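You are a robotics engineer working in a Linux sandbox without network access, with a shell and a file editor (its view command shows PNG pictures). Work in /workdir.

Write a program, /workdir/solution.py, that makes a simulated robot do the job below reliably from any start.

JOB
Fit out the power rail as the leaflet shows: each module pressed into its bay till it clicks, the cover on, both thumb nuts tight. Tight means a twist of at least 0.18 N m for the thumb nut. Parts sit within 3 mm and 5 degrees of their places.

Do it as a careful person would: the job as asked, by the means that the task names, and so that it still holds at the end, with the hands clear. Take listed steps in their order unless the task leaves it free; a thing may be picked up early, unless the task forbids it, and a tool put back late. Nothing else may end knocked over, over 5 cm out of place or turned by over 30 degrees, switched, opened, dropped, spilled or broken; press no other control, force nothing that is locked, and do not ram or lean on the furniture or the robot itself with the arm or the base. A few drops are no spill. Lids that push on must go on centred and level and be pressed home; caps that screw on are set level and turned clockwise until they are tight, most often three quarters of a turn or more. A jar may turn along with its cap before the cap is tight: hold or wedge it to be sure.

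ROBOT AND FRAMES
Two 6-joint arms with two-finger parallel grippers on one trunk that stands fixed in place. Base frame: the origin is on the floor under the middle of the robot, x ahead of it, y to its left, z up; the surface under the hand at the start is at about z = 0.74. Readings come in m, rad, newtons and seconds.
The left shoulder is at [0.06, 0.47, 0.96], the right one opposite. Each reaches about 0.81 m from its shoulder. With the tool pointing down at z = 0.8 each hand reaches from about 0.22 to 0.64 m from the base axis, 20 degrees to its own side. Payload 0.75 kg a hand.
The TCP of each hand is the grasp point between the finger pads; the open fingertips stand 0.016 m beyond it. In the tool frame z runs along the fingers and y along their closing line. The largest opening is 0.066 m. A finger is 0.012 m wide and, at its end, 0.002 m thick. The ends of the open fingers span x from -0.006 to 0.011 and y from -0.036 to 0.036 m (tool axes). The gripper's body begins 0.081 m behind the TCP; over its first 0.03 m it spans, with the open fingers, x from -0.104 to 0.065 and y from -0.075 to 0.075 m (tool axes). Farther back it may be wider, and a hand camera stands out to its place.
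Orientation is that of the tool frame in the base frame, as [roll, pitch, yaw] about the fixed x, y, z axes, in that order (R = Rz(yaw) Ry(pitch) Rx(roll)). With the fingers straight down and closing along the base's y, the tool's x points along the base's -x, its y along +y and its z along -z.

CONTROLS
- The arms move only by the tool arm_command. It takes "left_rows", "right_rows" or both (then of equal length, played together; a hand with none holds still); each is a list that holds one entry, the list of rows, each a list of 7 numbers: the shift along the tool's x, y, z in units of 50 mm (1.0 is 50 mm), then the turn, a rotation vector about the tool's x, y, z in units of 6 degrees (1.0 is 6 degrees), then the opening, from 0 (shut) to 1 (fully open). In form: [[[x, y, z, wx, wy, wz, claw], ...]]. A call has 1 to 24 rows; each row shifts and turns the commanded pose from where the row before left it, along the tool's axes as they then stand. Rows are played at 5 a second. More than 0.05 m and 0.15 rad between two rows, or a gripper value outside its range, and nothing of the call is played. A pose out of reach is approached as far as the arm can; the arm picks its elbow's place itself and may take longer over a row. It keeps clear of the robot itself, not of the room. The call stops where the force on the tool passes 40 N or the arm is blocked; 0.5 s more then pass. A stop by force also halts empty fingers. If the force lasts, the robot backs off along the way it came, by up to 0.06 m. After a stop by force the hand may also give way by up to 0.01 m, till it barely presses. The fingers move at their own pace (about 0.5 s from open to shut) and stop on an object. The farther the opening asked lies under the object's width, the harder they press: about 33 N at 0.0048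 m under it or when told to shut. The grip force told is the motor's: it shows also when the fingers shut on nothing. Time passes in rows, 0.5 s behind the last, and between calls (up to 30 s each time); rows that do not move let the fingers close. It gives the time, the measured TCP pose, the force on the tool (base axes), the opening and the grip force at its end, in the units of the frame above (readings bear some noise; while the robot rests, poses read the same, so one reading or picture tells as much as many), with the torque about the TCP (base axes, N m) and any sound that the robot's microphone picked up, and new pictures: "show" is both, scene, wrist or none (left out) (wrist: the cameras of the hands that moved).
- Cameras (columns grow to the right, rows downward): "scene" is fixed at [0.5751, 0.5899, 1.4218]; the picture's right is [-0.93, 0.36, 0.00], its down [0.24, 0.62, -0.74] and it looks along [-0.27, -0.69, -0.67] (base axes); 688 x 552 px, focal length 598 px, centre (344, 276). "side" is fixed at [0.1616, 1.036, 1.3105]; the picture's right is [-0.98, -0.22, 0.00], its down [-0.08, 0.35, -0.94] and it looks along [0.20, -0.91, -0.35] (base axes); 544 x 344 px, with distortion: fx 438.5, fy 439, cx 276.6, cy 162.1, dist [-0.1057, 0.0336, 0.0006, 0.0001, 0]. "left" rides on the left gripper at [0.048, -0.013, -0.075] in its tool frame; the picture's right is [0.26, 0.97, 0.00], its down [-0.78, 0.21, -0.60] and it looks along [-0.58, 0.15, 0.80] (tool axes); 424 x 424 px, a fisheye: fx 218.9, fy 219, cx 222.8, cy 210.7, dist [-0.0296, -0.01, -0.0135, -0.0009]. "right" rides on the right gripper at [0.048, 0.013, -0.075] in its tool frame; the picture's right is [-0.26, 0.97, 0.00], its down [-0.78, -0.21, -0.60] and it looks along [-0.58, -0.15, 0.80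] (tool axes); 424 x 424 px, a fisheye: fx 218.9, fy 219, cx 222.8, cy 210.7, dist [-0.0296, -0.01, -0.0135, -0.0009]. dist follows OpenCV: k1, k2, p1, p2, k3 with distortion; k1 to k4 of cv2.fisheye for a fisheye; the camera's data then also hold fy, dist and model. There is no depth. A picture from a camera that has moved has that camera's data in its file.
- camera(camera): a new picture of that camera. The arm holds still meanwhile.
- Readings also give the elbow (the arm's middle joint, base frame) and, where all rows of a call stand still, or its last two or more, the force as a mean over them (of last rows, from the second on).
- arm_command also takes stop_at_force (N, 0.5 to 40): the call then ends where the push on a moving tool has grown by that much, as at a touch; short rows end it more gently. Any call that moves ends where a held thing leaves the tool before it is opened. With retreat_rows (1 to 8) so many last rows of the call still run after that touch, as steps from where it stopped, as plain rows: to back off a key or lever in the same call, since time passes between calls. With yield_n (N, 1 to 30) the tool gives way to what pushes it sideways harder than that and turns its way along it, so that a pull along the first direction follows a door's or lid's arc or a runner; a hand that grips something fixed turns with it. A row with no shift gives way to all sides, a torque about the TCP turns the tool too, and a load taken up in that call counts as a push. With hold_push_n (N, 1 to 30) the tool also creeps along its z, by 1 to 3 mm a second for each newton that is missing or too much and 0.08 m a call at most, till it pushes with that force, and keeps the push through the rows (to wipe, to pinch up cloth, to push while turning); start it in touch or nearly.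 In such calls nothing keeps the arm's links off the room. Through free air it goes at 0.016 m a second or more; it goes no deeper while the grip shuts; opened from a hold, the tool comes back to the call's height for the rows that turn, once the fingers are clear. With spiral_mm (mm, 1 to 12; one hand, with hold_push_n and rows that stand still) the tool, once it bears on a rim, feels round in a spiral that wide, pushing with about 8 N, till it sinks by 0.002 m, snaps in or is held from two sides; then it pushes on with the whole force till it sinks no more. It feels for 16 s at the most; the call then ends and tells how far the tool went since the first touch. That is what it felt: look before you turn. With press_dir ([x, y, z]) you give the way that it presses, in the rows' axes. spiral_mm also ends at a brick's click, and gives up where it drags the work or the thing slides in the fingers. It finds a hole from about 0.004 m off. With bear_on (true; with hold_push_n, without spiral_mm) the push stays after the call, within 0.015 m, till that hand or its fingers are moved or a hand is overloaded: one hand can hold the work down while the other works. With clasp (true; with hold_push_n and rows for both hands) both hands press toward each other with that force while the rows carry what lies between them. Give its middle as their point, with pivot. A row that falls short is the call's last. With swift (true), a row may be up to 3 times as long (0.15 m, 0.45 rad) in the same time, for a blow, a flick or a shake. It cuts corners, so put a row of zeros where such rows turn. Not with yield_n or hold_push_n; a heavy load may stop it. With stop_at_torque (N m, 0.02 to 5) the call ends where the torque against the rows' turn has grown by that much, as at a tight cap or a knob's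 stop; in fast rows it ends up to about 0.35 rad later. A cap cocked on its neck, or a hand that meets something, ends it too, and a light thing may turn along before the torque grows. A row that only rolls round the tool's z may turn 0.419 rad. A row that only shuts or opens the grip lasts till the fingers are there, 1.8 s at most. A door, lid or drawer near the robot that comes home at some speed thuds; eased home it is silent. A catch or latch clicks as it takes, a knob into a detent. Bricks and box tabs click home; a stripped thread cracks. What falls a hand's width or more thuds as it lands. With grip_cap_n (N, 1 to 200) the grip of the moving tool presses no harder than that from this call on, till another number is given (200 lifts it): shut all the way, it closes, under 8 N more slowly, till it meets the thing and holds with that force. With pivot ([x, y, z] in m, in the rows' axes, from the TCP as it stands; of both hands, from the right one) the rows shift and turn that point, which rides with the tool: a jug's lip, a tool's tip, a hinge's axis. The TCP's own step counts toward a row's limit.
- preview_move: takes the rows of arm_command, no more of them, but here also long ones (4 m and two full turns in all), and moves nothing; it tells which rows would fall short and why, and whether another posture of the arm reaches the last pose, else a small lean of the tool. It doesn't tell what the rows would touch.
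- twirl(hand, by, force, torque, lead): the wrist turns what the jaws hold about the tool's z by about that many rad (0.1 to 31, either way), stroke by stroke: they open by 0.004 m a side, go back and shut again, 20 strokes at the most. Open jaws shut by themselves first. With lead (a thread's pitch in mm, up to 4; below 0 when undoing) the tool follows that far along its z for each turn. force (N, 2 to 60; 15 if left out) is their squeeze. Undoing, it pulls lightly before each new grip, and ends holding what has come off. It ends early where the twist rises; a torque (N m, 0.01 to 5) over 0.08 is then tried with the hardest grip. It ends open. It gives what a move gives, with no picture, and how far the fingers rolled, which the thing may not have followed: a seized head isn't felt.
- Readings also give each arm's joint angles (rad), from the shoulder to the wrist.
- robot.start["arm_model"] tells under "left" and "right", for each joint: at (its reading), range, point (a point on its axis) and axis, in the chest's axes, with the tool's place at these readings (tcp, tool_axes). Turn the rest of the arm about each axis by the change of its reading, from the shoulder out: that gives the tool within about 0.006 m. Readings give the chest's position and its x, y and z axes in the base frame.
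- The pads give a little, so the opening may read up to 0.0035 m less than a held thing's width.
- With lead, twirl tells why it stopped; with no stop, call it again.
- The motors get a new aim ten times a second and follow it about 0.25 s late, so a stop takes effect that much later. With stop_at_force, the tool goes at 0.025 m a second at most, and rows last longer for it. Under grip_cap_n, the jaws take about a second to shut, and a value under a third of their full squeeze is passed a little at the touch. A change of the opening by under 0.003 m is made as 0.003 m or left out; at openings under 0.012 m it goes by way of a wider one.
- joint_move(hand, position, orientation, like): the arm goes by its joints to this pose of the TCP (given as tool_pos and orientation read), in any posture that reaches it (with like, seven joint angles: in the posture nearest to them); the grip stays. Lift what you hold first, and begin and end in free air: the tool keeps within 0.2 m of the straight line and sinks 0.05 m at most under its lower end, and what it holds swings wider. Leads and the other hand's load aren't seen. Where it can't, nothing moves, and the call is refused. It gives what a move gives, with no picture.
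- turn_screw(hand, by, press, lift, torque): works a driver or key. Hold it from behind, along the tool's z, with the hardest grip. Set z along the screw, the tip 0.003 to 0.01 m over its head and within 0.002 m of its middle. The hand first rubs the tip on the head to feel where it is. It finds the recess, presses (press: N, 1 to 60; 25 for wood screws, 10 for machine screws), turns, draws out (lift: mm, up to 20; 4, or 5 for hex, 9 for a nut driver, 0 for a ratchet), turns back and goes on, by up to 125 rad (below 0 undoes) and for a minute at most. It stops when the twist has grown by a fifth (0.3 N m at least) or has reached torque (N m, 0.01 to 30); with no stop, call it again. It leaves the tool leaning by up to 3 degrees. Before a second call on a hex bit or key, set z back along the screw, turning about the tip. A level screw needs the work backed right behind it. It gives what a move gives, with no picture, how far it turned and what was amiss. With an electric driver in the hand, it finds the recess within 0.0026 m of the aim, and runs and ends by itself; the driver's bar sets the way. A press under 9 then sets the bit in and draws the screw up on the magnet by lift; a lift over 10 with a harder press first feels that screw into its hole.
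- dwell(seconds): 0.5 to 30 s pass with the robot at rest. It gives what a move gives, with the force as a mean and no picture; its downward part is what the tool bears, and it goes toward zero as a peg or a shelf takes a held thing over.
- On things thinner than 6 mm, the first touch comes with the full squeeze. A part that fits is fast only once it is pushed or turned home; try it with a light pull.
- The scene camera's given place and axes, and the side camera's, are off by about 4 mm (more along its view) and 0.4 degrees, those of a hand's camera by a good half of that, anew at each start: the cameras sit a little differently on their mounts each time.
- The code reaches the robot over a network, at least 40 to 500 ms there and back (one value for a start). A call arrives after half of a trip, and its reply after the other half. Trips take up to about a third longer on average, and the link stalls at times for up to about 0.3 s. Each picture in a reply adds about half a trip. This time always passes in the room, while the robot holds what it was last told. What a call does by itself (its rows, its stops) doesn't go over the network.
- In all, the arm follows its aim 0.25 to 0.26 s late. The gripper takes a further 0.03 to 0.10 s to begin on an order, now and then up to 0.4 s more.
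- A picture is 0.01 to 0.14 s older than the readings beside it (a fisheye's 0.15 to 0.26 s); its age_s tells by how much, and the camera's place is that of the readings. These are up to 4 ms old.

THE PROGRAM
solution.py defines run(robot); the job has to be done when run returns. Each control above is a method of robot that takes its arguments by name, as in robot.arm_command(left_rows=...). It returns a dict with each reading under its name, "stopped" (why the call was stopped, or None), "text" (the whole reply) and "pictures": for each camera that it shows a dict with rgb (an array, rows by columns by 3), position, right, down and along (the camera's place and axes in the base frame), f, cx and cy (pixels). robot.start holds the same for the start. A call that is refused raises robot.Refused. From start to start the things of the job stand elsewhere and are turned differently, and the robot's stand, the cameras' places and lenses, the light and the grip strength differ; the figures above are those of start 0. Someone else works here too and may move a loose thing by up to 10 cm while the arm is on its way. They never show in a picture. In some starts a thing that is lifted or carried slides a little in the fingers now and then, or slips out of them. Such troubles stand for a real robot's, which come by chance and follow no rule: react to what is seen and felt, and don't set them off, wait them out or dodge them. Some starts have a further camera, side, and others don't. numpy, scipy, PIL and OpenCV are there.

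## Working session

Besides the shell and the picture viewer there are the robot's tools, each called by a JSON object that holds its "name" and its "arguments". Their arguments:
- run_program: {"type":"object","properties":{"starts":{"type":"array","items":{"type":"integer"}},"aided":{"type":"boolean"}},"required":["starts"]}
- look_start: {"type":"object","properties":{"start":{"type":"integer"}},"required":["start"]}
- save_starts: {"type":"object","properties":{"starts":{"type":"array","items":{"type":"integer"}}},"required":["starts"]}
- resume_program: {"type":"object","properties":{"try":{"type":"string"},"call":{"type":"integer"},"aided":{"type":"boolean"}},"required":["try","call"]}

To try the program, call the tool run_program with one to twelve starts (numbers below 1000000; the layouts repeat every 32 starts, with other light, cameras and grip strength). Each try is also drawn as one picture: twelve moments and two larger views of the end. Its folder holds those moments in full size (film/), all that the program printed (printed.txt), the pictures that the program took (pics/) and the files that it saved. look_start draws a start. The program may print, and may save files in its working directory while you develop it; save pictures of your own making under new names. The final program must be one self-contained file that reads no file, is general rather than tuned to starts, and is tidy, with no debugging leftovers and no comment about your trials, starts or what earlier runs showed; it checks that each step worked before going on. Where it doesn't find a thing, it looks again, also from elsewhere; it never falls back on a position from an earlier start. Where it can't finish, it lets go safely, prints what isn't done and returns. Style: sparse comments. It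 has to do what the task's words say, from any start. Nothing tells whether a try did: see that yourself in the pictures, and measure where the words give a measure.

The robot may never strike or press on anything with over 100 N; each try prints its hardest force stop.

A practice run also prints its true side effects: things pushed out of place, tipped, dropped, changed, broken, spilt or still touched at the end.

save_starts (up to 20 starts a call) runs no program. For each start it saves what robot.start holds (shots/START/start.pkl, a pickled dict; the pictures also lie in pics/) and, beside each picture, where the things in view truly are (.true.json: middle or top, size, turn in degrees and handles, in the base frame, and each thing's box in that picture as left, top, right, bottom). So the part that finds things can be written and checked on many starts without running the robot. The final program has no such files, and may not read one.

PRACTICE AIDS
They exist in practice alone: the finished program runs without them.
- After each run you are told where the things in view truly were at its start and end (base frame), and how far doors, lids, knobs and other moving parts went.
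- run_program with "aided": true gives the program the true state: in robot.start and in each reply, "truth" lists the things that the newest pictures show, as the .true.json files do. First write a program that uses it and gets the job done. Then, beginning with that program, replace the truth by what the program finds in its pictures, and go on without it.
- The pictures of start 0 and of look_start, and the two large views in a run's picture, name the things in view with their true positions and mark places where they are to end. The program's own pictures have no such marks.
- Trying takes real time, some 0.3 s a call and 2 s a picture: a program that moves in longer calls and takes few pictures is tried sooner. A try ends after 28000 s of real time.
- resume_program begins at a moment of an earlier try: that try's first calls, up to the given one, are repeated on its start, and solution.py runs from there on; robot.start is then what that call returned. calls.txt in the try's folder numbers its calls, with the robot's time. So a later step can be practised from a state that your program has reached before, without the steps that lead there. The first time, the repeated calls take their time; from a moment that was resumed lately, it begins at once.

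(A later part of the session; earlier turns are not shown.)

```bash
cd /workdir && cat src/40_parts.py src/50_arm.py src/60_terrain.py
```

```text
# ---------------------------------------------------------------- the kit
# Each part has its origin in the middle of its underside, x along the rail to the right and y to the back.

ORDER = ("red", "white", "white", "blue")
BAYS = (-76.5, -25.5, 25.5, 76.5)
STUDS = (-124.0, 124.0)
FLOOR, RIM, BLOCK, STUD_TOP = 8.0, 34.0, 46.0, 63.0
LATCH = 9.5
TIGHT = 0.18
SHOULDER, MODULE_TOP, COVER_TOP, NUT_TOP = 37.4, 46.0, 8.0, 16.0
BOARD_AT, COVER_AT = np.array([0, -60, 0]) * MM, np.array([0, -118, 12]) * MM
BOARD_TOP = 0.75
LEAFLET_SLOPE = np.array([0, math.cos(60 * DEG), math.sin(60 * DEG)])


def rail_shape():
    shape = Shape(4)
    shape.rectangle((0, 0, RIM), 142, 29, trim=7)
    shape.rectangle((0, -29, 17), 100, 6.6, DARK, v=Z)
    for k in SIDES:
        shape.box((-142, k * 22.9, 0), (142, k * 29, RIM))
        shape.box((k * 99.4, -29, 0), (k * 142, 29, RIM))
        shape.box((k * 108.5, -21.8, RIM), (k * 139.5, 21.8, BLOCK))
        shape.rectangle((k * 124, 0, BLOCK), 15.5, 21.8, trim=3)
        shape.barrel((k * 124, 0, BLOCK), 3, STUD_TOP - BLOCK)
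    for x in BAYS:
        shape.box((x + 22.9, -29, 0), (x + 28.1, 29, RIM))
        shape.line((x - 22, -22.9, RIM), (x + 22, -22.9, RIM), Y, DARK)
        shape.line((x - 4, 25.9, RIM), (x + 4, 25.9, RIM), -Y, DARK, 0)
        for k in SIDES:
            shape.line((x + k * 22.9, -22, RIM), (x + k * 22.9, 22, RIM), -k * X, DARK)
            shape.line((x + k * 4, 22.9, RIM), (x + k * 22.9, 22.9, RIM), -Y, DARK)
            shape.line((x + k * 3.7, 23, RIM), (x + k * 3.7, 26, RIM), -k * X, DARK)
            for y in (-11, 0, 11):
                shape.line((x - 10, y + k * 1.7, 8.4), (x + 10, y + k * 1.7, 8.4), -k * Y, WARM)
    return shape


def cover_shape():
    shape = Shape(5)
    shape.rectangle((0, 0, 0), 142, 29, DARK, 7)
    shape.rectangle((0, 0, COVER_TOP), 142, 29, trim=7)
    for k in SIDES:
        shape.box((-142, k * 20.15, 0), (142, k * 29, COVER_TOP))
        shape.box((k * 96.65, -29, 0), (k * 142, 29, COVER_TOP))
        shape.circle((k * 124, 0, COVER_TOP), 3.5)
    for x in BAYS:
        shape.box((x + 20.15, -29, 0), (x + 30.85, 29, COVER_TOP))
        shape.rectangle((x, 0, 0), 20.15, 20.15, LIGHT, 2)
        shape.rectangle((x, 0, COVER_TOP), 20.15, 20.15, trim=2)
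    return shape


def closed_shape():
    """The rail with its modules and its cover."""
    shape, top = Shape(4), BLOCK + COVER_TOP
    shape.box((-142, -29, 0), (142, 29, RIM))
    shape.box((-139.5, -22, RIM), (139.5, 22, BLOCK))
    shape.box((-142, -29, BLOCK + 0.5), (142, 29, top))
    shape.rectangle((0, -29, 17), 100, 6.6, DARK, v=Z)
    shape.rectangle((0, 0, BLOCK + 0.5), 142, 29, trim=7)
    shape.rectangle((0, 0, top), 142, 29, trim=7)
    for x, colour in zip(BAYS, ORDER):
        shape.rectangle((x, 0, top + 0.8), 19.65, 19.65, X if colour == "red" else Z, 2)
    for x in STUDS:
        shape.barrel((x, 0, top), 3, STUD_TOP - top - 0.5)
    return shape


def board_shape():
    shape = Shape(9)
    shape.rectangle((0, 0, 0), 305.5, 100.7, -WARM, 4)
    return shape


def leaflet_shape():
    """The origin is the middle of its lower edge."""
    shape = Shape(14)
    shape.rectangle(150 * LEAFLET_SLOPE, 210, 150, Z, 8, LEAFLET_SLOPE)
    for length in range(20, 300, 40):
        shape.box((-208, length * LEAFLET_SLOPE[1] + 2, -8), (208, 190, length * LEAFLET_SLOPE[2]))
    return shape


def module_shape(colour):
    """A module without its rib."""
    shape = Shape(3.5)
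    shape.box((-22.5, -22.5, 0), (22.5, 22.5, SHOULDER))
    shape.box((-19.4, -19.4, SHOULDER), (19.4, 19.4, MODULE_TOP - 0.9))
    for half, low, high in ((22.5, 0.8, SHOULDER), (19.4, SHOULDER, MODULE_TOP)):
        shape.rectangle((0, 0, high), half, half, trim=2)
        for i, k in itertools.product(SIDES, SIDES):
            shape.line((i * half, k * half, low), (i * half, k * half, high), X)
    shape.rectangle((0, 0, 0.8), 22.5, 22.5, trim=2)
    if colour == "red":
        shape.rectangle((0, 0, MODULE_TOP + 0.45), 9.5, 13.5, -X)
    for k in SIDES:
        if colour == "white":
            shape.circle((k * 9.5, 0, MODULE_TOP - 0.9), 2.4, DARK, 10)
        if colour == "blue":
            shape.rectangle((0, k * 8, MODULE_TOP + 0.4), 6.7, 3, -Z, 0)
    return shape


def rib_shape():
    shape = Shape(1.2)
    shape.box((-3.1, 22.5, 0), (3.1, 25, 22))
    shape.box((-22.5, -22.5, 0), (22.5, 22.5, SHOULDER))
    shape.rectangle((0, 25, 11), 3.1, 11, trim=0.3, v=Z)
    shape.rectangle((0, 22.5, 11), 3.1, 11, trim=0.3, v=Z)
    return shape


def boss_shape():
    shape = Shape(2)
    shape.barrel((0, 0, 0), 8, 4)
    for z in (0, 4):
        shape.circle((0, 0, z), 8, count=24)
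    return shape


def nut_shape():
    shape = Shape(2)
    for radius, low, high in ((8, 0, 4), (13, 4, NUT_TOP)):
        shape.barrel((0, 0, low), radius, high - low)
        shape.circle((0, 0, low), radius, count=3 * radius)
    shape.circle((0, 0, NUT_TOP), 13, count=39)
    for z in (0, NUT_TOP):
        shape.circle((0, 0, z), 3.15, DARK, 14)
    return shape


RAIL, COVER, CLOSED, BOARD, LEAFLET = rail_shape(), cover_shape(), closed_shape(), board_shape(), leaflet_shape()
RIB, BOSS, NUT = rib_shape(), boss_shape(), nut_shape()
MODULES = {colour: module_shape(colour) for colour in ORDER}
KIT = RAIL.joined((COVER, COVER_AT), (BOARD, BOARD_AT))


# ---------------------------------------------------------------- the hand

def taper(near, far, steps, across=3):
    """Points on a solid between two cross-sections, each (x from, x to, y from, y to, z) in mm."""
    points = []
    for x0, x1, y0, y1, z in np.linspace(near, far, steps):
        points += itertools.product(np.linspace(x0, x1, across), (y0, y1), [z])
    return np.array(points) * MM


PAD = np.array([3, 0, 9]) * MM
NIP = np.array([3, 0, 13]) * MM
TIP = np.array([3, 0, 17]) * MM
HEEL = np.array([8.25, 0, 17]) * MM
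WIDEST = 66 * MM
BLADE = taper((-2, 8.5, 0, 2, 17), (-21, 19, 5, 24.5, -37), 8)
KNUCKLE = taper((-21, 23, 5, 26, -36), (-26, 30, 6, 26, -66), 3)
BODY = [taper((-30, 30, -76, 76, -68), (-30, 30, -76, 76, -102), 2),
        taper((-30, 30, -35, 35, -68), (-30, 30, -35, 35, -102), 2),
        taper((38, 65, -30, 30, -62), (38, 65, -30, 30, -95), 2),
        taper((38, 65, -10, 10, -62), (38, 65, -10, 10, -95), 2),
        taper((-112, -30, -23, 23, -82), (-112, -30, -23, 23, -135), 2, 5),
        taper((-35, 35, -35, 35, -130), (-35, 35, -35, 35, -235), 4)]


def both_fingers(points, gap):
    return [(points + Y * gap / 2) * [1, k, 1] for k in SIDES]


def finger_shape(gap):
    shape = Shape(2)
    for k in SIDES:
        y = gap / 2 / MM
        shape.line((-1.9, k * (y + 0.2), 15.6), (-23.6, k * (y + 6.1), -44.4), X, DARK)
        shape.line((8, k * (y + 2.1), 17.6), (15.7, k * (y + 17), -19.4), -X, DARK)
        shape.line((0, k * (y + 0.2), 17.2), (7, k * (y + 0.2), 17.2), -Z, DARK, 0.4)
    return shape


# ---------------------------------------------------------------- moving an arm

class Arm:
    """One arm. The poses it takes and tells are true ones: the errors of its readings are taken out."""

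    STRETCH = 0.597
    STIFFNESS = np.array([500, 295, 450, 200, 190, 100])
    STILL = np.array([0.5, 0.5, 0.8, 2.5, 2.0, 3.0]) * 1e-3

    def __init__(self, robot, side):
        self.robot, self.side = robot, side
        self.outward = 1 if side == "left" else -1
        self.chain = Chain(robot.start, side)
        self.reply = robot.start
        self.command = self.reading()
        self.claw = min(self.gap / WIDEST, 1.0)
        self.errors = np.zeros(6)
        self.mount = inv(self.command) @ Picture(robot.start["pictures"][side]).T
        # How far each joint rests from its aim after moving up and after moving down its range.
        self.lag = np.array([[-2.5, -6, -8, -4, 1, -3], [2.5, 36, 2, 3, 8, 4]]) * 1e-3
        self.load = self.grip = None

    def reading(self):
        axes = Rotation.from_euler("xyz", self.reply[self.side + "_orientation"]).as_matrix()
        return pose(self.reply[self.side + "_tool_pos"], axes)

    @property
    def T(self):
        return self.chain.forward(self.chain.inverse(self.reading()) + self.errors)

    @property
    def gap(self):
        return self.reply[self.side + "_finger_gap"]

    @property
    def force(self):
        return np.array(self.reply.get(self.side + "_mean force", self.reply[self.side + "_contact_force"]))

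    @property
    def twist(self):
        return self.reply[self.side + "_torque"][2]

    def angles(self, T):
        return self.chain.inverse(T) - self.errors

    def strain(self, T):
        """Zero for a comfortable pose, infinite for one that is out of reach."""
        q = self.angles(T)
        stretch = norm(self.chain.wrist(T))
        margin = np.minimum(q - self.chain.limits[0], self.chain.limits[1] - q).min(-1)
        ahead = self.chain.wrist(T)[..., 0]
        possible = (stretch < self.STRETCH - 0.004) & (stretch > 0.2) & (margin > 0.04) & (q[..., 4] > 0.3) & (ahead > 0.1)
        effort = ((np.maximum(stretch - 0.56, 0) / 0.04) ** 2 + (stretch > 0.585)
                  + np.maximum(0.6 - q[..., 4], 0) + np.maximum(0.25 - margin, 0))
        return np.where(possible, effort, np.inf)

    def within_reach(self, T):
        wrist = self.chain.wrist(T)
        spare = np.sqrt(np.maximum(self.STRETCH ** 2 - wrist[..., 2] ** 2, 0)) - norm(wrist[..., :2])
        return shifted(T, unit(wrist * [1, 1, 0]) * np.minimum(spare, 0)[..., None])

    def lag_scale(self, T):
        """The shoulder's friction grows with the arm's overhang."""
        scale = np.ones((2, 6))
        scale[1, 1] = norm((place(T) - self.chain.shoulder)[:2]) / 0.6
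        return scale

    def send(self, aims, rest=1, **options):
        """Plays commanded poses as they are. Tells whether the call ran to its end."""
        rows = []
        for aim in aims:
            distance, angle = apart(aim, self.command)
            count = max(1, math.ceil(distance / 0.048), math.ceil(angle / 0.145))
            for point in between(self.command, aim, np.arange(1, count + 1) / count):
                step = inv(self.command) @ point
                rows.append([*(place(step) / 0.05).tolist(), *(rotvec(step) / (6 * DEG)).tolist(), self.claw])
                self.command = point
        rows += [[0.0] * 6 + [self.claw]] * rest
        self.heard = ""
        for first in range(0, len(rows), 24):
            self.reply = self.robot.arm_command(**{self.side + "_rows": [rows[first:first + 24]]}, **options)
            self.heard += self.reply["text"]
            if self.reply["stopped"]:
                self.command = self.reading()
            if self.load and self.gap < 8 * MM:
                part, self.load = self.load, None
                part.T = self.T @ self.grip
                raise Trouble(f"the {part.name} slipped out")
            if self.reply["stopped"]:
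                return False
        return True

    def follow(self, path, free=True, **options):
        """Goes through true poses, aiming past each by the joints' friction."""
        q, lag = self.chain.inverse(self.reading()), self.lag * self.lag_scale(self.T)
        aim = np.clip(self.chain.inverse(self.command), q - lag.max(0), q - lag.min(0))
        began, falling, aims = q, np.zeros(6, int), []
        for T in self.within_reach(np.reshape(path, (-1, 4, 4))):
            goal = self.angles(T)
            moves = np.abs(goal - q) > self.STILL
            falling = np.where(moves, goal < q, falling)
            aim = np.where(moves, goal - np.choose(falling, self.lag * self.lag_scale(T)), aim)
            q = np.where(moves, goal, q)
            aims.append(self.chain.forward(aim))
        if not self.send(aims, **options):
            return False
        if free:
            rests = self.chain.inverse(self.reading()) - aim
            surprise = (rests - np.choose(falling, self.lag * self.lag_scale(self.T))) * (np.abs(q - began) > 2 * self.STILL)
            note("      surprise", self.side[0], surprise * 1e3, falling, self.lag * 1e3)  # DEV
            self.learn(surprise, falling)
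        return True

    def learn(self, surprise, falling):
        """Where the joints rest elsewhere than was thought, the commanded pose has drifted or their friction differs."""
        lost = np.abs(surprise).max() > 0.045
        self.command = self.chain.forward(self.chain.inverse(self.command) + surprise * (1 if lost else 0.4))
        if not lost:
            self.lag += 0.15 * surprise * np.where(falling == [[0], [1]], 1, -1)

    def line(self, A, B, step=12 * MM):
        distance, angle = apart(A, B)
        count = max(1, math.ceil(distance / step), math.ceil(angle / 0.12))
        return between(A, B, np.arange(1, count + 1) / count)

    def sweep(self, A, B):
        """From A to B by the joints, never lower than the straight line."""
        a, b = self.chain.inverse(A), self.chain.inverse(B)
        count = max(1, math.ceil(np.abs(b - a).max() / 0.12), math.ceil(apart(A, B)[0] / 0.035))
        shares = np.arange(1, count + 1) / count
        path = self.chain.forward(a + np.outer(shares, b - a))
        path[:, 2, 3] = np.maximum(path[:, 2, 3], A[2, 3] + shares * (B[2, 3] - A[2, 3]))
        return self.within_reach(path)

    def go(self, T, step=12 * MM, **options):
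        return self.follow(self.line(self.T, T, step), **options)

    def settle(self, T, tolerance=0.7 * MM, tries=3):
        """Corrects the last millimetres. The wrist moves in jerks, so it is left alone where it can be."""
        for _ in range(tries):
            miss = offset(T, self.T)
            if norm(miss[3:]) > 0.6 * DEG:
                self.go(T)
            elif norm(miss[:3]) > tolerance:
                q = self.chain.inverse(self.T)
                J = self.chain.jacobian(q)[:3, :3]
                q[:3] += J.T @ np.linalg.solve(J @ J.T + 0.08 ** 2 * np.eye(3), miss[:3])
                self.follow(self.chain.forward(q))

    def bear(self, path, force, point, **options):
        """Goes through poses in touch with something, aiming past them so that the joints' springs
        exert a force at a point of the tool. The shoulder keeps bearing down throughout."""
        path = self.within_reach(np.reshape(path, (-1, 4, 4)))
        q, falling, aims = self.chain.inverse(self.reading()), None, []
        for T, load in zip(path, np.broadcast_to(force, (len(path), 3))):
            goal = self.angles(T)
            torques = self.chain.jacobian(goal).T @ np.concatenate([load, np.cross(T[:3, :3] @ point, load)])
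            moves = np.abs(goal - q) > 2 * self.STILL
            falling = np.where(moves, goal < q, torques < 0 if falling is None else falling) & (np.arange(6) != 1)
            q = np.where(moves, goal, q)
            aims.append(self.chain.forward(goal + torques / self.STIFFNESS - np.choose(falling, self.lag * self.lag_scale(T))))
        return self.send(aims, **options)

    def open(self, gap):
        self.claw = float(np.clip(gap / WIDEST, 0, 1))
        self.send([], rest=3)

    def shoot(self):
        """A new picture, with its true place and with the fingers masked."""
        picture = Picture(self.robot.camera(camera=self.side)["pictures"][self.side])
        picture.angles, picture.tool = self.chain.inverse(self.reading()), self.T
        picture.T = picture.tool @ self.mount
        for solid in both_fingers(BLADE, self.gap) + both_fingers(KNUCKLE, self.gap):
            picture.blank(apply(picture.tool, solid))
        picture.mask[370:] = 0
        return picture

    def find_mount(self):
        """Finds where the camera really sits from where it sees the open fingers."""
        picture = Picture(self.robot.camera(camera=self.side)["pictures"][self.side])
        picture.T = self.mount
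        guesses = nudged(np.eye(4), random.normal(size=(1500, 6)) * leeway(2.5, 0.15))
        fit = search([picture], finger_shape(self.gap), guesses, leeway(1, 0.05), finalists=3)
        if fit.score > 0.5:
            self.mount = inv(fit.T) @ self.mount


# ---------------------------------------------------------------- things and the room between them

class Thing:
    """Its seat is its pose on the rail, once it is there."""

    def __init__(self, name, shape, T):
        self.name, self.shape, self.T, self.seat = name, shape, T, None


class Terrain:
    """A height map of the table with what stands on it."""

    CELL = 2 * MM
    CORNER = np.array([0.0, -0.8])
    SIZE = (500, 800)

    def __init__(self, board, leaflet, things):
        cells = np.stack(np.meshgrid(*(np.arange(n) for n in self.SIZE), [0], indexing="ij"), -1)[:, :, 0]
        points = cells * self.CELL + [*self.CORNER, 0]
        along, back, _ = np.moveaxis(apply(inv(board), points), -1, 0)
        height = np.where(back < -0.175, -0.02, 0.01 * ((np.abs(along) < 0.31) & (np.abs(back) < 0.105)))
        height = np.where((np.abs(np.abs(along) - 0.1) < 0.006) & (np.abs(back + 0.058) < 0.035), 0.022, height)
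        height = np.where(np.abs(along) > 0.385, np.where(np.abs(along) > 0.45, 0.12, 0.03), height)
        along, back, _ = np.moveaxis(apply(inv(level(leaflet)), points), -1, 0)
        height = np.where((np.abs(along) < 0.218) & (back > -0.008), np.minimum(0.026 + 1.75 * back, 0.28), height)
        self.height = np.float32(board[2, 3] - 0.01 + height)
        for thing in things:
            for solid in thing.shape.solids():
                corners = apply(thing.T, solid)
                patch = np.zeros(self.SIZE, np.uint8)
                cv2.fillConvexPoly(patch, cv2.convexHull(self.cells(corners)[:, ::-1]), 1)
                self.height = np.maximum(self.height, patch * np.float32(corners[:, 2].max()))
        self.grown = {}

    def cells(self, points):
        cells = np.round((points[..., :2] - self.CORNER) / self.CELL).astype(np.int32)
        return np.clip(cells, 0, np.array(self.SIZE, np.int32) - 1)

    def top(self, points, margin):
        """The highest level within the margin of each point; with a margin below zero, the lowest."""
        radius = round(margin / self.CELL)
        if radius not in self.grown:
            disc = cv2.getStructuringElement(cv2.MORPH_ELLIPSE, (2 * abs(radius) + 1,) * 2)
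            self.grown[radius] = (cv2.dilate if radius > 0 else cv2.erode)(self.height, disc)
        cells = self.cells(points)
        return self.grown[radius][cells[..., 0], cells[..., 1]]

    def headroom(self, points, margin):
        return (points[..., 2] - self.top(points, margin)).min(-1)

    def clears(self, tools, gap, aside=0.0, above=0.0):
        """Whether the hand at each pose stays clear, with so much more to spare sideways and below."""
        blades = np.vstack(both_fingers(BLADE, gap))
        body = np.vstack(both_fingers(KNUCKLE, gap) + BODY)
        return ((self.headroom(apply(tools, blades), 2 * MM + aside) > 1.5 * MM + above)
                & (self.headroom(apply(tools, body), 6 * MM + aside) > 4 * MM + above))

    def open_between(self, eyes, target, keep_off):
        along = np.linspace(0, 1, 30)[:, None]
        near = target + unit(eyes - target) * keep_off
        return self.headroom(near[:, None] + along * (eyes - near)[:, None], 2 * MM) > 0
```

```bash
cd /workdir && cat src/65_sight.py src/70_bench.py
```

```text
# ---------------------------------------------------------------- the loose parts

FACES = rot(np.array([0 * X, X, -X, Y, -Y, 2 * X]) * math.pi / 2)
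QUARTERS = spin(Z, np.arange(4) * math.pi / 2)
HALF_TURN = pose(axes=QUARTERS[2])


class Part(Thing):
    """Width is what the jaws span, middle the point between them. Turns are those that leave its looks the same.

    Travel is how far above its home it is already guided by the rail."""

    turns = np.array([0, 180]) * DEG
    doubt = leeway(3, 3)
    play = leeway((1.5, 0.5, 1.5), (0.4, 0.8, 0.4))
    slide = leeway((4, 0.5, 4), (0.4, 7, 0.4))

    def __init__(self, name, shape, width, middle):
        super().__init__(name, shape, None)
        self.width, self.middle, self.opening = width * MM, np.array(middle) * MM, (width + 11) * MM

    @property
    def centre(self):
        return apply(self.T, self.middle)

    def poses(self, centres, axes):
        return pose(centres - axes @ self.middle, axes)

    def update(self, T):
        """Takes a new pose; of those that look alike, the one nearest to the old."""
        turns = T @ pose(axes=spin(Z, self.turns))
        self.T = turns[apart(turns, self.T)[1].argmin()]

    def weigh_sides(self, picture, others):
        pass

    def at_rest(self, T):
        """A part that lies nearly flat on a face lies quite flat."""
        up = T[2, :3]
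        return turned(T, T[:3, :3] @ np.cross(self.flat(up), up), apply(T, self.middle))

    def flat(self, up):
        return np.round(up) * (np.abs(up).max() > math.cos(5 * DEG))

    def squared(self, grip):
        """The jaws centre a part and set it square to themselves."""
        closing = grip[1, :3]
        grip = turned(grip, grip[:3, :3] @ np.cross(self.across(closing), closing), apply(grip, self.middle))
        return shifted(grip, -Y * apply(grip, self.middle)[1])

    def across(self, closing):
        return np.round(closing)


class SmallPart(Part):
    """Found by its tint, and may lie on any face. Reversed, it looks the same but for a mark: a rib or a boss.

    The tally is the evidence that the mark is on the side it is thought to be on."""

    tally = 0.0

    def update(self, T):
        old = self.T
        super().update(T)
        self.tally *= apart(self.T, old)[1] < 25 * DEG

    def weigh_sides(self, picture, others):
        """Adds what a picture tells of the mark's side, and reverses the part's frame if that is the other one."""
        self.tally += self.mark(picture, self.T, others) - self.mark(picture, self.T @ self.reverse, others)
        if self.tally < 0:
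            self.T, self.tally = self.T @ self.reverse, -self.tally

    def tinted(self, picture):
        return np.log(picture.rgb + 10) @ np.float32(self.tint)

    def peaks(self, pictures, board, height, terrain, others):
        """Free places at this height whose colour stands out like the part's, the clearest first."""
        cell = 4 * MM
        grid = np.stack(np.meshgrid(np.arange(-0.46, 0.46, cell), np.arange(-0.2, 0.24, cell), [0.0]), -1)[:, :, 0]
        points = apply(board, grid) * [1, 1, 0] + Z * height
        free = terrain.top(points, 0.25 * self.width) < height + 15 * MM
        size = self.width / cell
        layers = [np.full(free.shape, np.nan)]
        for picture in pictures:
            tint = sample(self.tinted(picture), picture.project(points))
            shown = picture.shows(points) & (norm(points - place(picture.T)) < 0.42)
            for other in others:
                shown &= ~other.shape.hides(apply(inv(other.T), points), apply(inv(other.T), place(picture.T)), MM)
            if shown.any():
                tint = np.uint8(np.clip((tint - np.median(tint[shown])) * 60 + 128, 0, 255))
                around = cv2.medianBlur(np.where(shown, tint, np.uint8(128)), 2 * int(1.1 * size) + 1)
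                layers.append(np.where(shown, (tint.astype(np.float32) - around) / 60, np.nan))
        response = np.nansum(np.clip(layers, -0.2, 0.7), 0) / (np.isfinite(layers).sum(0) + 0.5)
        response = cv2.GaussianBlur(np.float32(response), (0, 0), 0.25 * size)
        crest = (response >= cv2.dilate(response, np.ones((2 * int(0.5 * size) + 1,) * 2))) & (response > 0.04) & free
        return points[crest][np.argsort(-response[crest])]

    def contrast(self, pictures, T):
        """How much the part's colour stands out where it is thought to be."""
        ring = spin(Z, np.arange(16) * math.pi / 8)[..., 0] * self.width
        centre, contrasts = apply(T, self.middle), []
        for picture in pictures:
            across = np.cross(ring, unit(centre - place(picture.T)))
            inner, outer = centre + 0.35 * across, centre + 1.3 * self.width * unit(across)
            tint = self.tinted(picture)
            inner, outer = (sample(tint, picture.project(p))[picture.shows(p)] for p in (inner, outer))
            if len(inner) > 5 and len(outer) > 3:
                contrasts.append(np.percentile(inner, 70) - np.median(outer))
        return np.median(contrasts) if contrasts else 0.0

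    def locate(self, pictures, centre, others):
        """The part's pose, if its middle is within about a centimetre of the given place."""
        count, fits = 3000, []
        for faces in (FACES[:1], FACES[1:]):
            axes = rot(random.normal(size=(count, 3)) * [0.17, 0.17, 0]) @ spin(Z, random.uniform(0, 2 * math.pi, count))
            guesses = self.poses(centre + random.normal(size=(count, 3)) * 0.13 * self.width, axes @ random.choice(faces, count))
            fits.append(search(pictures, self.shape, guesses, leeway(1.5, 0.2 / self.width), others, finalists=4))
        rivals = self.poses(apply(surest(fits).T, self.middle), surest(fits).T[:3, :3] @ self.lookalikes)
        return surest(fits + [refine(pictures, self.shape, T, leeway(4, 8), others, (4, 3, 2, 1.5)) for T in rivals])

    def alike(self, T):
        """All poses in which it would do as well as in the given one."""
        return T[..., None, :, :] @ pose(axes=spin(Z, self.free_turns))


class Module(SmallPart):
    TINTS = {"red": (1, -1, 0), "blue": (-1, 0, 1), "white": (0, 0, 1)}
    travel = 22 * MM
    reverse = HALF_TURN
    lookalikes = (QUARTERS[:2, None] @ FACES).reshape(-1, 3, 3).swapaxes(1, 2)
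    free_turns = np.zeros(1)
    rest_turns = np.arange(0, 360, 15) * DEG
    sides = FACES[[1, 3, 4]]

    def __init__(self, colour):
        super().__init__(colour + " module", MODULES[colour], 45, (0, 0, 23))
        self.colour, self.tint = colour, self.TINTS[colour]

    def mark(self, picture, T, others):
        """Above zero where the back face shows a rib, below zero where it is plain."""
        eye = apply(inv(T), place(picture.T)) - np.array([0, 22.5, 11]) * MM
        marks = []
        for x in (0, -11 * MM, 11 * MM):
            at = T @ pose(X * x)
            edges = picture.visible(RIB, at, others)
            if len(edges) < 20 or eye[1] < 0.3 * norm(eye):
                return 0.0
            marks.append(picture.steps(*picture.trace(edges, at), edges[:, 3], 1.0)[1].mean())
        note("   rib", np.array(marks), norm(eye) * 1e3, unit(eye))  # DEV
        return np.clip((marks[0] - min(marks[1:]) - 0.08) / 0.06, -1, 2) * eye[1] / norm(eye) * (0.15 / norm(eye)) ** 2

    def grasps(self):
        """Poses of the tool in the part's frame, and what each costs. Fingers on the back face stay above the rib."""
        quarters, leans = (v.ravel() for v in np.meshgrid(range(4), np.arange(-170, 181, 10) * DEG))
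        across = quarters % 2 == 0
        quarters, leans, across = (v[~across | (np.abs(leans) < 71 * DEG)] for v in (quarters, leans, across))
        axes = tool_axes(quarters * math.pi / 2, leans)
        return pose(np.outer(31.5 + 3.5 * across, Z * MM) - axes @ PAD, axes), 0.3 * np.sin(leans) ** 2


class Nut(SmallPart):
    tint = (0, 1, -1)
    travel = 12 * MM
    reverse = pose(Z * 20 * MM, FACES[5])
    lookalikes = FACES[[0, 5]]
    turns = np.arange(0, 360, 2) * DEG
    free_turns = np.arange(0, 360, 10) * DEG
    rest_turns = np.zeros(1)
    sides = FACES[3:4]

    def __init__(self):
        super().__init__("thumb nut", NUT, 26, (0, 0, 10))

    def mark(self, picture, T, others):
        """Above zero where the underside shows a boss, below zero where it is plain."""
        eye = apply(inv(T), place(picture.T))
        edges = picture.visible(BOSS, T, others)
        if len(edges) < 20 or -eye[2] < 0.35 * norm(eye):
            return 0.0
        seen = picture.steps(*picture.trace(edges, T), edges[:, 3], 1.5)[1].mean()
        note("   boss", seen, norm(eye) * 1e3, unit(eye))  # DEV
        return np.clip((seen - 0.55) / 0.15, -1, 1) * (0.15 / norm(eye)) ** 2 * (norm(eye) < 0.22)

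    def flat(self, up):
        return unit(up * [1, 1, 0]) if abs(up[2]) < 0.15 else np.round(up) * (abs(up[2]) > math.cos(9 * DEG))

    def across(self, closing):
        return unit(closing * [1, 1, 0])

    def grasps(self):
        leans = np.arange(-172.5, 181, 7.5) * DEG
        axes = tool_axes(0 * leans, leans)
        return pose(np.outer(8.4 + 2.2 * np.cos(leans), Z * MM) - axes @ NIP, axes), 0.3 * np.sin(leans) ** 2


class Cover(Part):
    """It is held by an end piece, with one finger in the outer window."""

    travel = 6 * MM
    doubt = leeway((3, 3, 2), (0.6, 0.6, 1.2))
    play = leeway((1.5, 0.8, 1.5), (0.8, 1.5, 0.6))
    slide = leeway((4, 1, 4), (2, 7, 2))

    def __init__(self):
        super().__init__("cover", COVER, 45.35, (-119.3, 0, 4))

    def flat(self, up):
        return Z * (up[2] > math.cos(1.2 * DEG))

    def peaks(self, pictures, board, height, terrain, others):
        """It is large enough to be looked for from the board's middle."""
        return [place(board) * [1, 1, 0] + Z * height]

    def contrast(self, pictures, T):
        return 1.0

    def locate(self, pictures, centre, others):
        """The cover's pose, if it lies roughly along the rail within about a decimetre of the given place."""
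        guesses = nudged(pose(centre, QUARTERS[3]), random.normal(size=(40000, 6)) * leeway((60, 80, 8), (3, 3, 12)))
        return search(pictures, self.shape, guesses, leeway(3, 1.2), others, (6, 4, 3, 2))

    def grasps(self):
        leans = np.tile(np.arange(0, 51, 5), 2) * DEG
        headings = np.repeat([90, -90], len(leans) // 2) * DEG
        axes = tool_axes(headings, leans)
        across = np.sin(headings) * (4.5 * np.tan(leans) - 5.25 * np.cos(leans))
        return pose(self.middle * X + (np.outer(across, Y) + 1.5 * Z) * MM - axes @ HEEL, axes), leans ** 2


# ---------------------------------------------------------------- the bench

class Bench:
    """The two arms and what they know of the table."""

    # Views of an arm's half of the board: how far out and back, then distance, heading and lean.
    ROUND = ((0.08, 0.03, 0.2, 0, 35), (0.22, 0.03, 0.25, -70, 20), (0.25, -0.05, 0.25, -20, 0), (0.25, 0.06, 0.25, 35, 25))

    def __init__(self, robot):
        self.arms = [Arm(robot, side) for side in ("left", "right")]
        self.rail = self.leaflet = self.board = None
        self.cover, self.parts = Cover(), []
        self.setbacks = 0

    def whim(self, size=None):
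        """Noise that grows with the setbacks of a step, so that the same choice is not made over and over."""
        return random.normal(size=size) * 0.3 * np.clip(self.setbacks - 1, 0, 3)

    def things(self, *without):
        held = [arm.load for arm in self.arms]
        return [thing for thing in (self.rail, self.cover, self.leaflet, *self.parts)
                if thing.T is not None and thing not in without and thing not in held]

    def terrain(self, *without):
        return Terrain(self.board, self.leaflet.T, self.things(*without))

    def move_rail(self, T):
        self.rail.T = level(T)
        for thing in (self.cover, *self.parts):
            if thing.seat is not None:
                thing.T = self.rail.T @ thing.seat

    def travel(self, arm, goal):
        """Goes to a pose over everything, as low as is safe. An empty hand allows for parts that have been moved."""
        terrain, here, goal = self.terrain(), arm.T, arm.within_reach(goal)
        if not arm.load and apart(here, goal)[0] > 0.06:
            terrain.height = np.maximum(terrain.height, np.float32(BOARD_TOP + MODULE_TOP * MM))
        gap = max(arm.gap, arm.claw * WIDEST)
        for lift in np.arange(0, 0.3, 0.012):
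            height = min(here[2, 3], goal[2, 3]) + lift
            up, over = (arm.within_reach(shifted(T, Z * max(height - T[2, 3], 0))) for T in (here, goal))
            path = arm.sweep(up, over)
            check = np.concatenate([[up], path, nudged(path[:-1], offset(path[1:], path[:-1]) / 2)])
            clear = terrain.clears(check, gap, 12 * MM, 12 * MM).all()
            if clear and arm.load:
                corners = apply(check @ arm.grip, np.vstack(arm.load.shape.solids()))
                clear = terrain.headroom(corners, 20 * MM).min() > 14 * MM
            if clear:
                break
        else:
            raise Trouble(f"the {arm.side} hand has no clear way")
        rise = [*arm.line(here, up, 25 * MM), up] if apart(here, up)[0] > MM else []
        sink = [over, *arm.line(over, goal, 18 * MM)] if apart(over, goal)[0] > MM else []
        if not arm.follow([*rise, *path, *sink]):
            raise Trouble(f"the {arm.side} hand was stopped on its way")

    def park(self, arm):
        rest = pose([0.30, 0.40 * arm.outward, 0.97], tool_axes(0, 0))
        if apart(arm.T, rest)[0] > 0.03:
            self.travel(arm, rest)

    def take_turn(self, arm):
        """Gets the other arm out of the way."""
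        self.park(self.other(arm))

    def other(self, arm):
        return self.arms[arm is self.arms[0]]

    def nearest_arm(self, point):
        return min(self.arms, key=lambda arm: norm(point - arm.chain.shoulder))

    def view(self, arm, target, distance, heading, lean, without=()):
        """A picture of the target from about this distance and way, or None where the hand cannot get there."""
        headings, leans, distances = np.meshgrid(np.arange(-180, 180, 10) * DEG, np.arange(-20, 66, 7.5) * DEG,
                                                 distance * np.array([1, 1.25, 1.6]))
        headings, leans, distances = headings.ravel(), leans.ravel(), distances.ravel()
        axes = tool_axes(headings, leans)
        eyes = target - axes @ unit(Z - 0.12 * X) * distances[:, None]
        tools = pose(eyes - axes @ place(arm.mount), axes)
        terrain = self.terrain()
        cost = (0.3 * arm.strain(tools) + 1 - np.cos(headings - heading - self.whim()) + 2 * (leans - lean) ** 2
                + 0.5 * (distances / distance - 1))
        cost[~terrain.clears(tools, WIDEST, 12 * MM, 15 * MM)] = np.inf
        cost[~self.terrain(*without).open_between(eyes, target, 15 * MM)] = np.inf
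        if not np.isfinite(cost.min()):
            return None
        self.take_turn(arm)
        self.travel(arm, tools[cost.argmin()])
        return arm.shoot()

    def round_views(self):
        return [(arm, apply(self.board, [-arm.outward * out, back, 0.05]), distance, arm.outward * heading * DEG, lean * DEG)
                for arm in self.arms[::-1] for out, back, distance, heading, lean in self.ROUND]

    # ------------------------------------------------------------ the first look round

    def first_sight(self, arm):
        """Finds the kit in a picture, with the arm's errors still unknown."""
        for y, lean in ((0.17, 30), (0.2, 42), (0.14, 18)):
            arm.follow(arm.sweep(arm.T, pose([0.36, y * arm.outward, 0.99], tool_axes(0, lean * DEG))))
            picture = arm.shoot()
            count = 30000
            kits = pose(random.normal(size=(count, 3)) * [0.06, 0.075, 0.003] + [0.56, -0.03, BOARD_TOP],
                        spin(Z, random.normal(size=count) * 0.06 - math.pi / 2))
            if self.rail:
                kits = nudged(self.rail.T, random.normal(size=(count, 6)) * [0.02, 0.02, 0.003, 0, 0, 0.03])
            tools = arm.chain.forward(picture.angles + random.normal(size=(count, 6)) * [0.6, 0.6, 1, 2.5, 2, 2.5] * DEG)
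            fit = search([picture], KIT, picture.tool @ inv(tools) @ kits, leeway(3, 1), spreads=(6, 4, 3, 2), finalists=10)
            if fit.score > 0.45 and fit.count > 200:
                return picture, fit
        raise Trouble("the rail is not in sight")

    def calibrate(self, sights):
        """Finds the joints' errors and the kit's place that explain all sights of the kit."""
        arm, picture, fit = sights[0]
        kit = shifted(level(fit.T), Z * (BOARD_TOP - fit.T[2, 3]))
        slack = np.concatenate([[0.1, 0.1, 2 * MM, 0.002, 0.002, 0.3]] + [leeway(1e3 * 2.5 * DEG, 2.5)] * 2)
        weights = []
        for _, picture, fit in sights:
            spread = np.linalg.inv(fit.info + 1e-3 * np.eye(6)) + np.diag(leeway(0.7, 0.2) ** 2)
            weights.append(np.linalg.cholesky(np.linalg.inv(spread)).T)

        def misfit(x):
            errors = dict(zip(self.arms, x[6:].reshape(2, 6)))
            rows = [x / slack]
            for (arm, picture, fit), weight in zip(sights, weights):
                camera = arm.chain.forward(picture.angles + errors[arm]) @ arm.mount
                rows.append(weight @ offset(picture.T @ inv(camera) @ nudged(kit, x[:6]), fit.T))
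            return np.concatenate(rows)

        x = least_squares(misfit, np.zeros(18), x_scale=slack, loss="soft_l1", f_scale=2).x
        for arm, errors in zip(self.arms, x[6:].reshape(2, 6)):
            arm.errors = errors
        kit = nudged(kit, x[:6])
        self.rail, self.board = Thing("rail", RAIL, kit), kit @ pose(BOARD_AT)
        self.cover.T = kit @ pose(COVER_AT)

    def find_leaflet(self, sights):
        """Where it is not seen, it is taken to stand right behind the board."""
        for _, picture, fit in sights:
            picture.T, fit.T = self.rail.T @ inv(fit.T) @ picture.T, self.rail.T
        count = 4000
        guesses = self.board @ pose(random.uniform(-1, 1, (count, 3)) * [0.13, 0.06, 0] + [0, 0.17, -0.002],
                                    spin(Z, random.uniform(-0.25, 0.25, count)))
        fit = search([sight[1] for sight in sights[:2]], LEAFLET, guesses, leeway((5, 5, 1), (0.5, 0.2, 1)))
        self.leaflet = Thing("leaflet", LEAFLET, fit.T if fit.score > 0.3 else self.board @ pose(0.115 * Y))

    def survey(self):
        sights = []
        for arm in self.arms:
            arm.open(WIDEST)
            arm.find_mount()
        for arm in self.arms:
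            sights.append((arm, *self.first_sight(arm)))
            self.calibrate(sights)
        self.find_leaflet(sights)
        for arm, *way in self.round_views():
            picture = self.view(arm, *way, [self.rail])
            fit = picture and self.find_kit(picture, 2.0 / sum(sight[0] is arm for sight in sights))
            note("kit", arm.side, fit and fit.score, fit and fit.count)  # DEV
            if fit and fit.score > 0.5:
                sights.append((arm, picture, fit))
                self.calibrate(sights)
        self.find_leaflet(sights)
        pictures = [picture for _, picture, _ in sights]
        self.parts = [*(Module(colour) for colour in sorted(ORDER)), Nut(), Nut()]
        for part in self.parts:
            self.discover(part, pictures)

    def find_kit(self, picture, doubt):
        """Fits the kit to a picture from a camera that may be so many degrees off."""
        errors = nudged(picture.tool, random.normal(size=(3000, 6)) * leeway(1.5 * doubt, doubt))
        return search([picture], KIT, errors @ inv(picture.tool) @ self.rail.T, leeway(1.5, 0.6), finalists=4)

    def discover(self, part, pictures, heights=(0.0,), refuted=()):
        """Looks for a part anywhere in the pictures but at the refuted places. Tells whether it was found."""
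        others, terrain, found = self.things(part), self.terrain(part), []
        taken = [*refuted, *(other.centre for other in others if other in self.parts)]
        for height in heights:
            for centre in part.peaks(pictures, self.board, BOARD_TOP + part.middle[2] + height, terrain, others)[:4]:
                near = sorted((p for p in pictures if p.shows(centre)), key=lambda p: norm(place(p.T) - centre))[:3]
                if not near:
                    continue
                fit = part.locate(near, centre, others)
                contrast = part.contrast(near, fit.T)
                note(part.name, "candidate", centre * 1e3, len(near), fit.score, fit.count, contrast, show(fit.T, part))  # DEV
                centre = apply(fit.T, part.middle)
                free = terrain.headroom(centre[None], 0) > -12 * MM and all(norm(centre - at) > 15 * MM for at in taken)
                if fit.score > 0.33 and contrast > 0.08 and free:
                    found.append((fit.score + 0.4 * min(contrast, 0.9), fit.T))
                    if found[-1][0] > 0.75:
                        break
            if found:
                part.T, part.tally = max(found, key=lambda pair: pair[0])[1], 0.0
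                for picture in pictures:
                    part.weigh_sides(picture, others)
                return True
        return False
```

```bash
cd /workdir && cat src/75_plan.py src/80_handle.py
```

```text
# ---------------------------------------------------------------- choosing grasps

def bother(arm, terrain, tools, gap):
    """What it costs to have the hand at each pose; infinite where it cannot be there."""
    cost = np.full(tools.shape[:-2], np.inf)
    fine = (tools[..., 2, 2] < -0.25) & (np.abs(tools[..., 2, 1]) < 0.45) & (norm(arm.chain.wrist(tools)) < arm.STRETCH)
    cost[fine] = arm.strain(tools[fine]) + 3 * tools[fine][:, 2, 1] ** 2
    for aside, above, penalty in ((0, 0, np.inf), (4 * MM, MM, 0.8), (10 * MM, MM, 0.2)):
        fine = np.isfinite(cost)
        cost[fine] += np.where(terrain.clears(tools[fine], gap, aside, above), 0, penalty)
    return cost


class Plan:
    """The cheapest way for a part to its goal. It may be put down and taken anew, also by the other hand."""

    REGRASP = 3.0

    def __init__(self, bench, part, goal):
        self.bench, self.part, self.goals = bench, part, part.alike(goal)
        self.terrain = bench.terrain(part)
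        self.grasps, self.price = part.grasps()
        self.rests, self.groups, self.risk = self.resting_poses()
        arrive = np.array([self.arrival(arm, self.grasps).min(0) for arm in bench.arms])
        self.holding, self.lying = arrive, np.full(len(self.risk), np.inf)
        if len(self.rests):
            costs = np.array([self.access(arm, self.rests, self.grasps) for arm in bench.arms])
            costs = np.minimum.reduceat(costs, np.unique(self.groups, return_index=True)[1], 1)
            for _ in range(4):
                self.lying = (costs + (self.holding + self.price)[:, None]).min((0, 2)) + self.risk + self.REGRASP
                self.holding = np.minimum(arrive, (costs + self.lying[:, None]).min(1))

    def resting_poses(self):
        """Poses on free, flat spots, in groups that look alike, and how risky each group is."""
        part, board, terrain = self.part, self.bench.board, self.terrain
        spots = apply(board, [[x * MM, y * MM, 0] for x in range(-260, 261, 40) for y in (-141, -65, -35, 1, 35, 65)])
        spots[:, 2] = terrain.top(spots, -0.55 * part.width)
        ways = [(axes, 0.0) for axes in board[:3, :3] @ spin(Z, part.rest_turns)]
        if part.T[2, 2] < -0.5:
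            ways += [(yaw @ face, 1.0) for yaw in board[:3, :3] @ spin(Z, np.arange(0, 360, 30) * DEG) for face in part.sides]
        rests, groups, risks = [], [], []
        for axes, way_risk in ways:
            outline = part.shape.edges[:, 0] @ axes.T
            poses = part.poses(spots * [1, 1, 0], axes)
            poses[:, 2, 3] = spots[:, 2] - outline[:, 2].min()
            tight, near = (terrain.top(place(poses)[:, None] + outline, margin).max(1) > spots[:, 2] + MM
                           for margin in (4 * MM, 14 * MM))
            risk = way_risk + 0.5 * near + 0.3 * (spots[:, 2] < BOARD_TOP - 5 * MM)
            for k in np.flatnonzero(~tight & (spots[:, 2] > BOARD_TOP - 20 * MM)):
                variants = part.alike(poses[k])[::18 if way_risk else 1]
                rests += list(variants)
                groups += [len(risks)] * len(variants)
                risks.append(risk[k])
        return np.array(rests), np.array(groups), np.array(risks)

    def access(self, arm, poses, tools):
        return bother(arm, self.terrain, poses[:, None] @ tools, self.part.opening)

    def arrival(self, arm, tools):
        return bother(arm, self.terrain, self.goals[:, None] @ tools, self.part.width + 2 * MM)

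    def first_grasp(self):
        """The cost from where the part lies, the arm that is to take it there and its tool's pose."""
        poses = self.part.alike(self.part.T)
        sunk = np.clip(-self.terrain.headroom(apply(self.part.T, self.part.shape.edges[:, 0]), -6 * MM), 0, 5 * MM)
        costs = np.array([self.access(arm, shifted(poses, Z * sunk), self.grasps) for arm in self.bench.arms])
        costs += (self.holding + self.price)[:, None] + np.abs(self.bench.whim((len(costs), 1, len(self.grasps))))
        hand, variant, grasp = np.unravel_index(costs.argmin(), costs.shape)
        self.part.T = poses[variant]
        note("plan", self.part.name, self.bench.arms[hand].side, costs.min(), "lean", 180 - tilt(self.grasps[grasp]) / DEG, "closing", self.grasps[grasp][:3, 1], "rests", len(self.rests))  # DEV
        return costs.min(), self.bench.arms[hand], self.part.T @ self.grasps[grasp]

    def best_rest(self, arm):
        """The cost by way of the best spot to put the held part down, and its pose there."""
        access = self.access(arm, self.rests, inv(arm.grip)[None])[:, 0]
        costs = access + np.minimum(self.lying, 100 + self.risk)[self.groups]
        if not np.isfinite(costs).any():
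            return np.inf, None
        return costs.min(), self.rests[costs.argmin()]

    def arrives(self, arm):
        """Whether the held part should go straight to its goal."""
        cost = self.arrival(arm, inv(arm.grip)[None]).min()
        note("next", cost, self.best_rest(arm)[0])  # DEV
        return cost < self.best_rest(arm)[0]


# ---------------------------------------------------------------- handling parts

class Handler(Bench):
    """Takes parts, carries them and puts them down."""

    def find(self, part):
        if part.T is None or not self.look_closely(part):
            self.seek(part)

    def look_closely(self, part):
        """Finds the part's pose, and the side of its rib, from near by. Tells whether it is about where it was."""
        arm = self.nearest_arm(part.centre)
        toward = part.centre - arm.chain.shoulder
        if isinstance(part, Module):
            toward = part.T[:3, 1] * np.sign(part.T[:3, 1] @ toward)
        picture = self.view(arm, part.centre, 0.135 + 0.4 * part.width, math.atan2(toward[1], toward[0]), 30 * DEG, [part])
        return picture is None or self.sight(part, picture, isinstance(part, SmallPart))

    def sight(self, part, picture, afresh=False):
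        """Takes the part's pose from a picture. Tells whether it is there."""
        others = self.things(part)
        fit = refit(picture, part.shape, part.T, part.doubt, others)
        if isinstance(part, SmallPart) and (afresh or fit.score < 0.55):
            fit = surest([fit, part.locate([picture], part.centre, others)])
        contrast = part.contrast([picture], fit.T)
        note("sight", part.name, fit.score, fit.count, "contrast", contrast, show(fit.T, part), "moved", (apply(fit.T, part.middle) - part.centre) * 1e3)  # DEV
        keep(picture, part, fit, others, "sight")  # DEV
        if fit.score < (0.42 if contrast > 0.03 else 0.62):
            return False
        part.update(part.at_rest(fit.T))
        part.weigh_sides(picture, others)
        note("   tally", getattr(part, "tally", 0), show(part.T, part))  # DEV
        return True

    def seek(self, part):
        """Looks for a part round the place where it was, then all over the board."""
        note("SEEK", part.name)  # DEV
        views, pictures, refuted = self.round_views(), [], []
        if part.T is not None:
            target = place(part.T) * [1, 1, 0] + Z * (BOARD_TOP + 0.04)
            arm = self.nearest_arm(target)
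            views.sort(key=lambda view: view[0] is not arm)
            views = [(arm, target, 0.24, arm.outward * heading * DEG, 15 * DEG) for heading in (-20, -90, 40)] + views
        part.T = part.seat = None
        for view in views:
            picture = self.view(*view, [self.rail])
            if picture is None:
                continue
            pictures.append(picture)
            if self.discover(part, pictures, np.array([0, RIM, BLOCK + COVER_TOP]) * MM, refuted):
                centre = part.centre
                if self.look_closely(part):
                    return
                refuted.append(centre)
                part.T = None
        raise Trouble(f"the {part.name} is not in sight")

    def pick(self, arm, part, tool):
        """Tells whether the part was taken; if not, it lies otherwise than was thought."""
        self.take_turn(arm)
        arm.open(part.opening)
        planned = part.T
        closing = tool[:3, 1]
        back = unit(Z - closing * closing[2])
        self.travel(arm, shifted(tool, back * (0.45 * part.width + 22 * MM)))
        if not self.sight(part, arm.shoot()):
            self.seek(part)
            return False
        distance, angle = apart(part.T, planned)
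        tool = part.T @ inv(planned) @ tool
        if distance > 8 * MM or angle > 10 * DEG or norm(arm.chain.wrist(tool)) > arm.STRETCH:
            return False
        arm.go(shifted(tool, back * (0.45 * part.width + 10 * MM)))
        if not arm.go(tool, 8 * MM):
            raise Trouble(f"the {arm.side} hand met something at the {part.name}")
        arm.settle(tool, MM, 2)
        note("at grasp", offset(arm.T, tool) * U, arm.force)  # DEV
        arm.open(0)
        note("gap", arm.gap * 1e3, offset(arm.T, tool) * U, arm.force)  # DEV
        if abs(arm.gap - part.width + 1.5 * MM) > 2 * MM:
            arm.open(part.opening)
            arm.go(shifted(tool, back * 40 * MM))
            return False
        arm.load, arm.grip = part, part.squared(inv(arm.T) @ part.T)
        arm.go(shifted(arm.T, Z * 30 * MM))
        self.check_grip(arm, arm.shoot())
        return True

    def check_grip(self, arm, picture):
        """Finds how the part sits in the fingers."""
        part, view, grip = arm.load, picture.taken_from(arm.mount), arm.load.squared(arm.grip)
        others = [Thing("", thing.shape, inv(picture.tool) @ thing.T) for thing in self.things()]
        fit = refit(view, part.shape, grip, part.play, others)
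        slid = refit(view, part.shape, grip, part.slide, others)
        note("grip", fit.score, slid.score, fit.count, offset(fit.T, arm.grip) * U, offset(slid.T, fit.T) * U, "gap", arm.gap * 1e3)  # DEV
        fit = slid if slid.score > fit.score + 0.06 else fit
        keep(picture, part, Fit(picture.tool @ fit.T, fit.score), self.things(), "grip")  # DEV
        if fit.score < 0.4:
            raise Trouble(f"the {part.name} is not in the hand")
        part.T = picture.tool @ fit.T
        part.weigh_sides(picture, ())
        arm.grip = inv(picture.tool) @ part.T

    def let_go(self, arm, gap):
        part = arm.load
        part.T, arm.load = arm.T @ arm.grip, None
        arm.follow(arm.T, free=False, rest=0)
        arm.open(gap)
        arm.go(shifted(arm.T, Z * 35 * MM))

    def put_down(self, arm, T):
        part = arm.load
        if T is None:
            raise Trouble(f"there is no spot for the {part.name}")
        tool = T @ inv(arm.grip)
        self.travel(arm, shifted(tool, Z * 10 * MM))
        arm.go(shifted(tool, -Z * 1.5 * MM), 4 * MM, free=False)
        note("put down", show(T, part), offset(arm.T, tool) * U, arm.force)  # DEV
        self.let_go(arm, part.opening)
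        part.T = T

    def take(self, part, goal):
        """Takes the part as the best plan for its goal has it. Returns the arm and the plan."""
        for _ in range(4):
            plan = Plan(self, part, goal)
            cost, arm, tool = plan.first_grasp()
            if not np.isfinite(cost):
                raise Trouble(f"no hand can take the {part.name}")
            if self.pick(arm, part, tool):
                return arm, plan
            self.setbacks += 1
        raise Trouble(f"the {part.name} cannot be taken")

    def fetch(self, part, goal):
        """Takes the part till it is held in a way that suits its goal. Returns the arm."""
        for _ in range(6):
            arm, plan = self.take(part, goal)
            if plan.arrives(arm):
                return arm
            self.put_down(arm, plan.best_rest(arm)[1])
        raise Trouble(f"the {part.name} cannot be taken in the right way")

    def put_aside(self, arm):
        """Puts the held part on a free spot, the cover back on its bars."""
        part, held = arm.load, arm.T @ arm.grip
        if part is self.cover:
            rests = self.board @ pose(COVER_AT - BOARD_AT, QUARTERS[::2])
            self.put_down(arm, rests[apart(rests, held)[1].argmin()])
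        else:
            part.T = held
            self.put_down(arm, Plan(self, part, self.rail.T @ pose(Z * STUD_TOP * MM)).best_rest(arm)[1])
```

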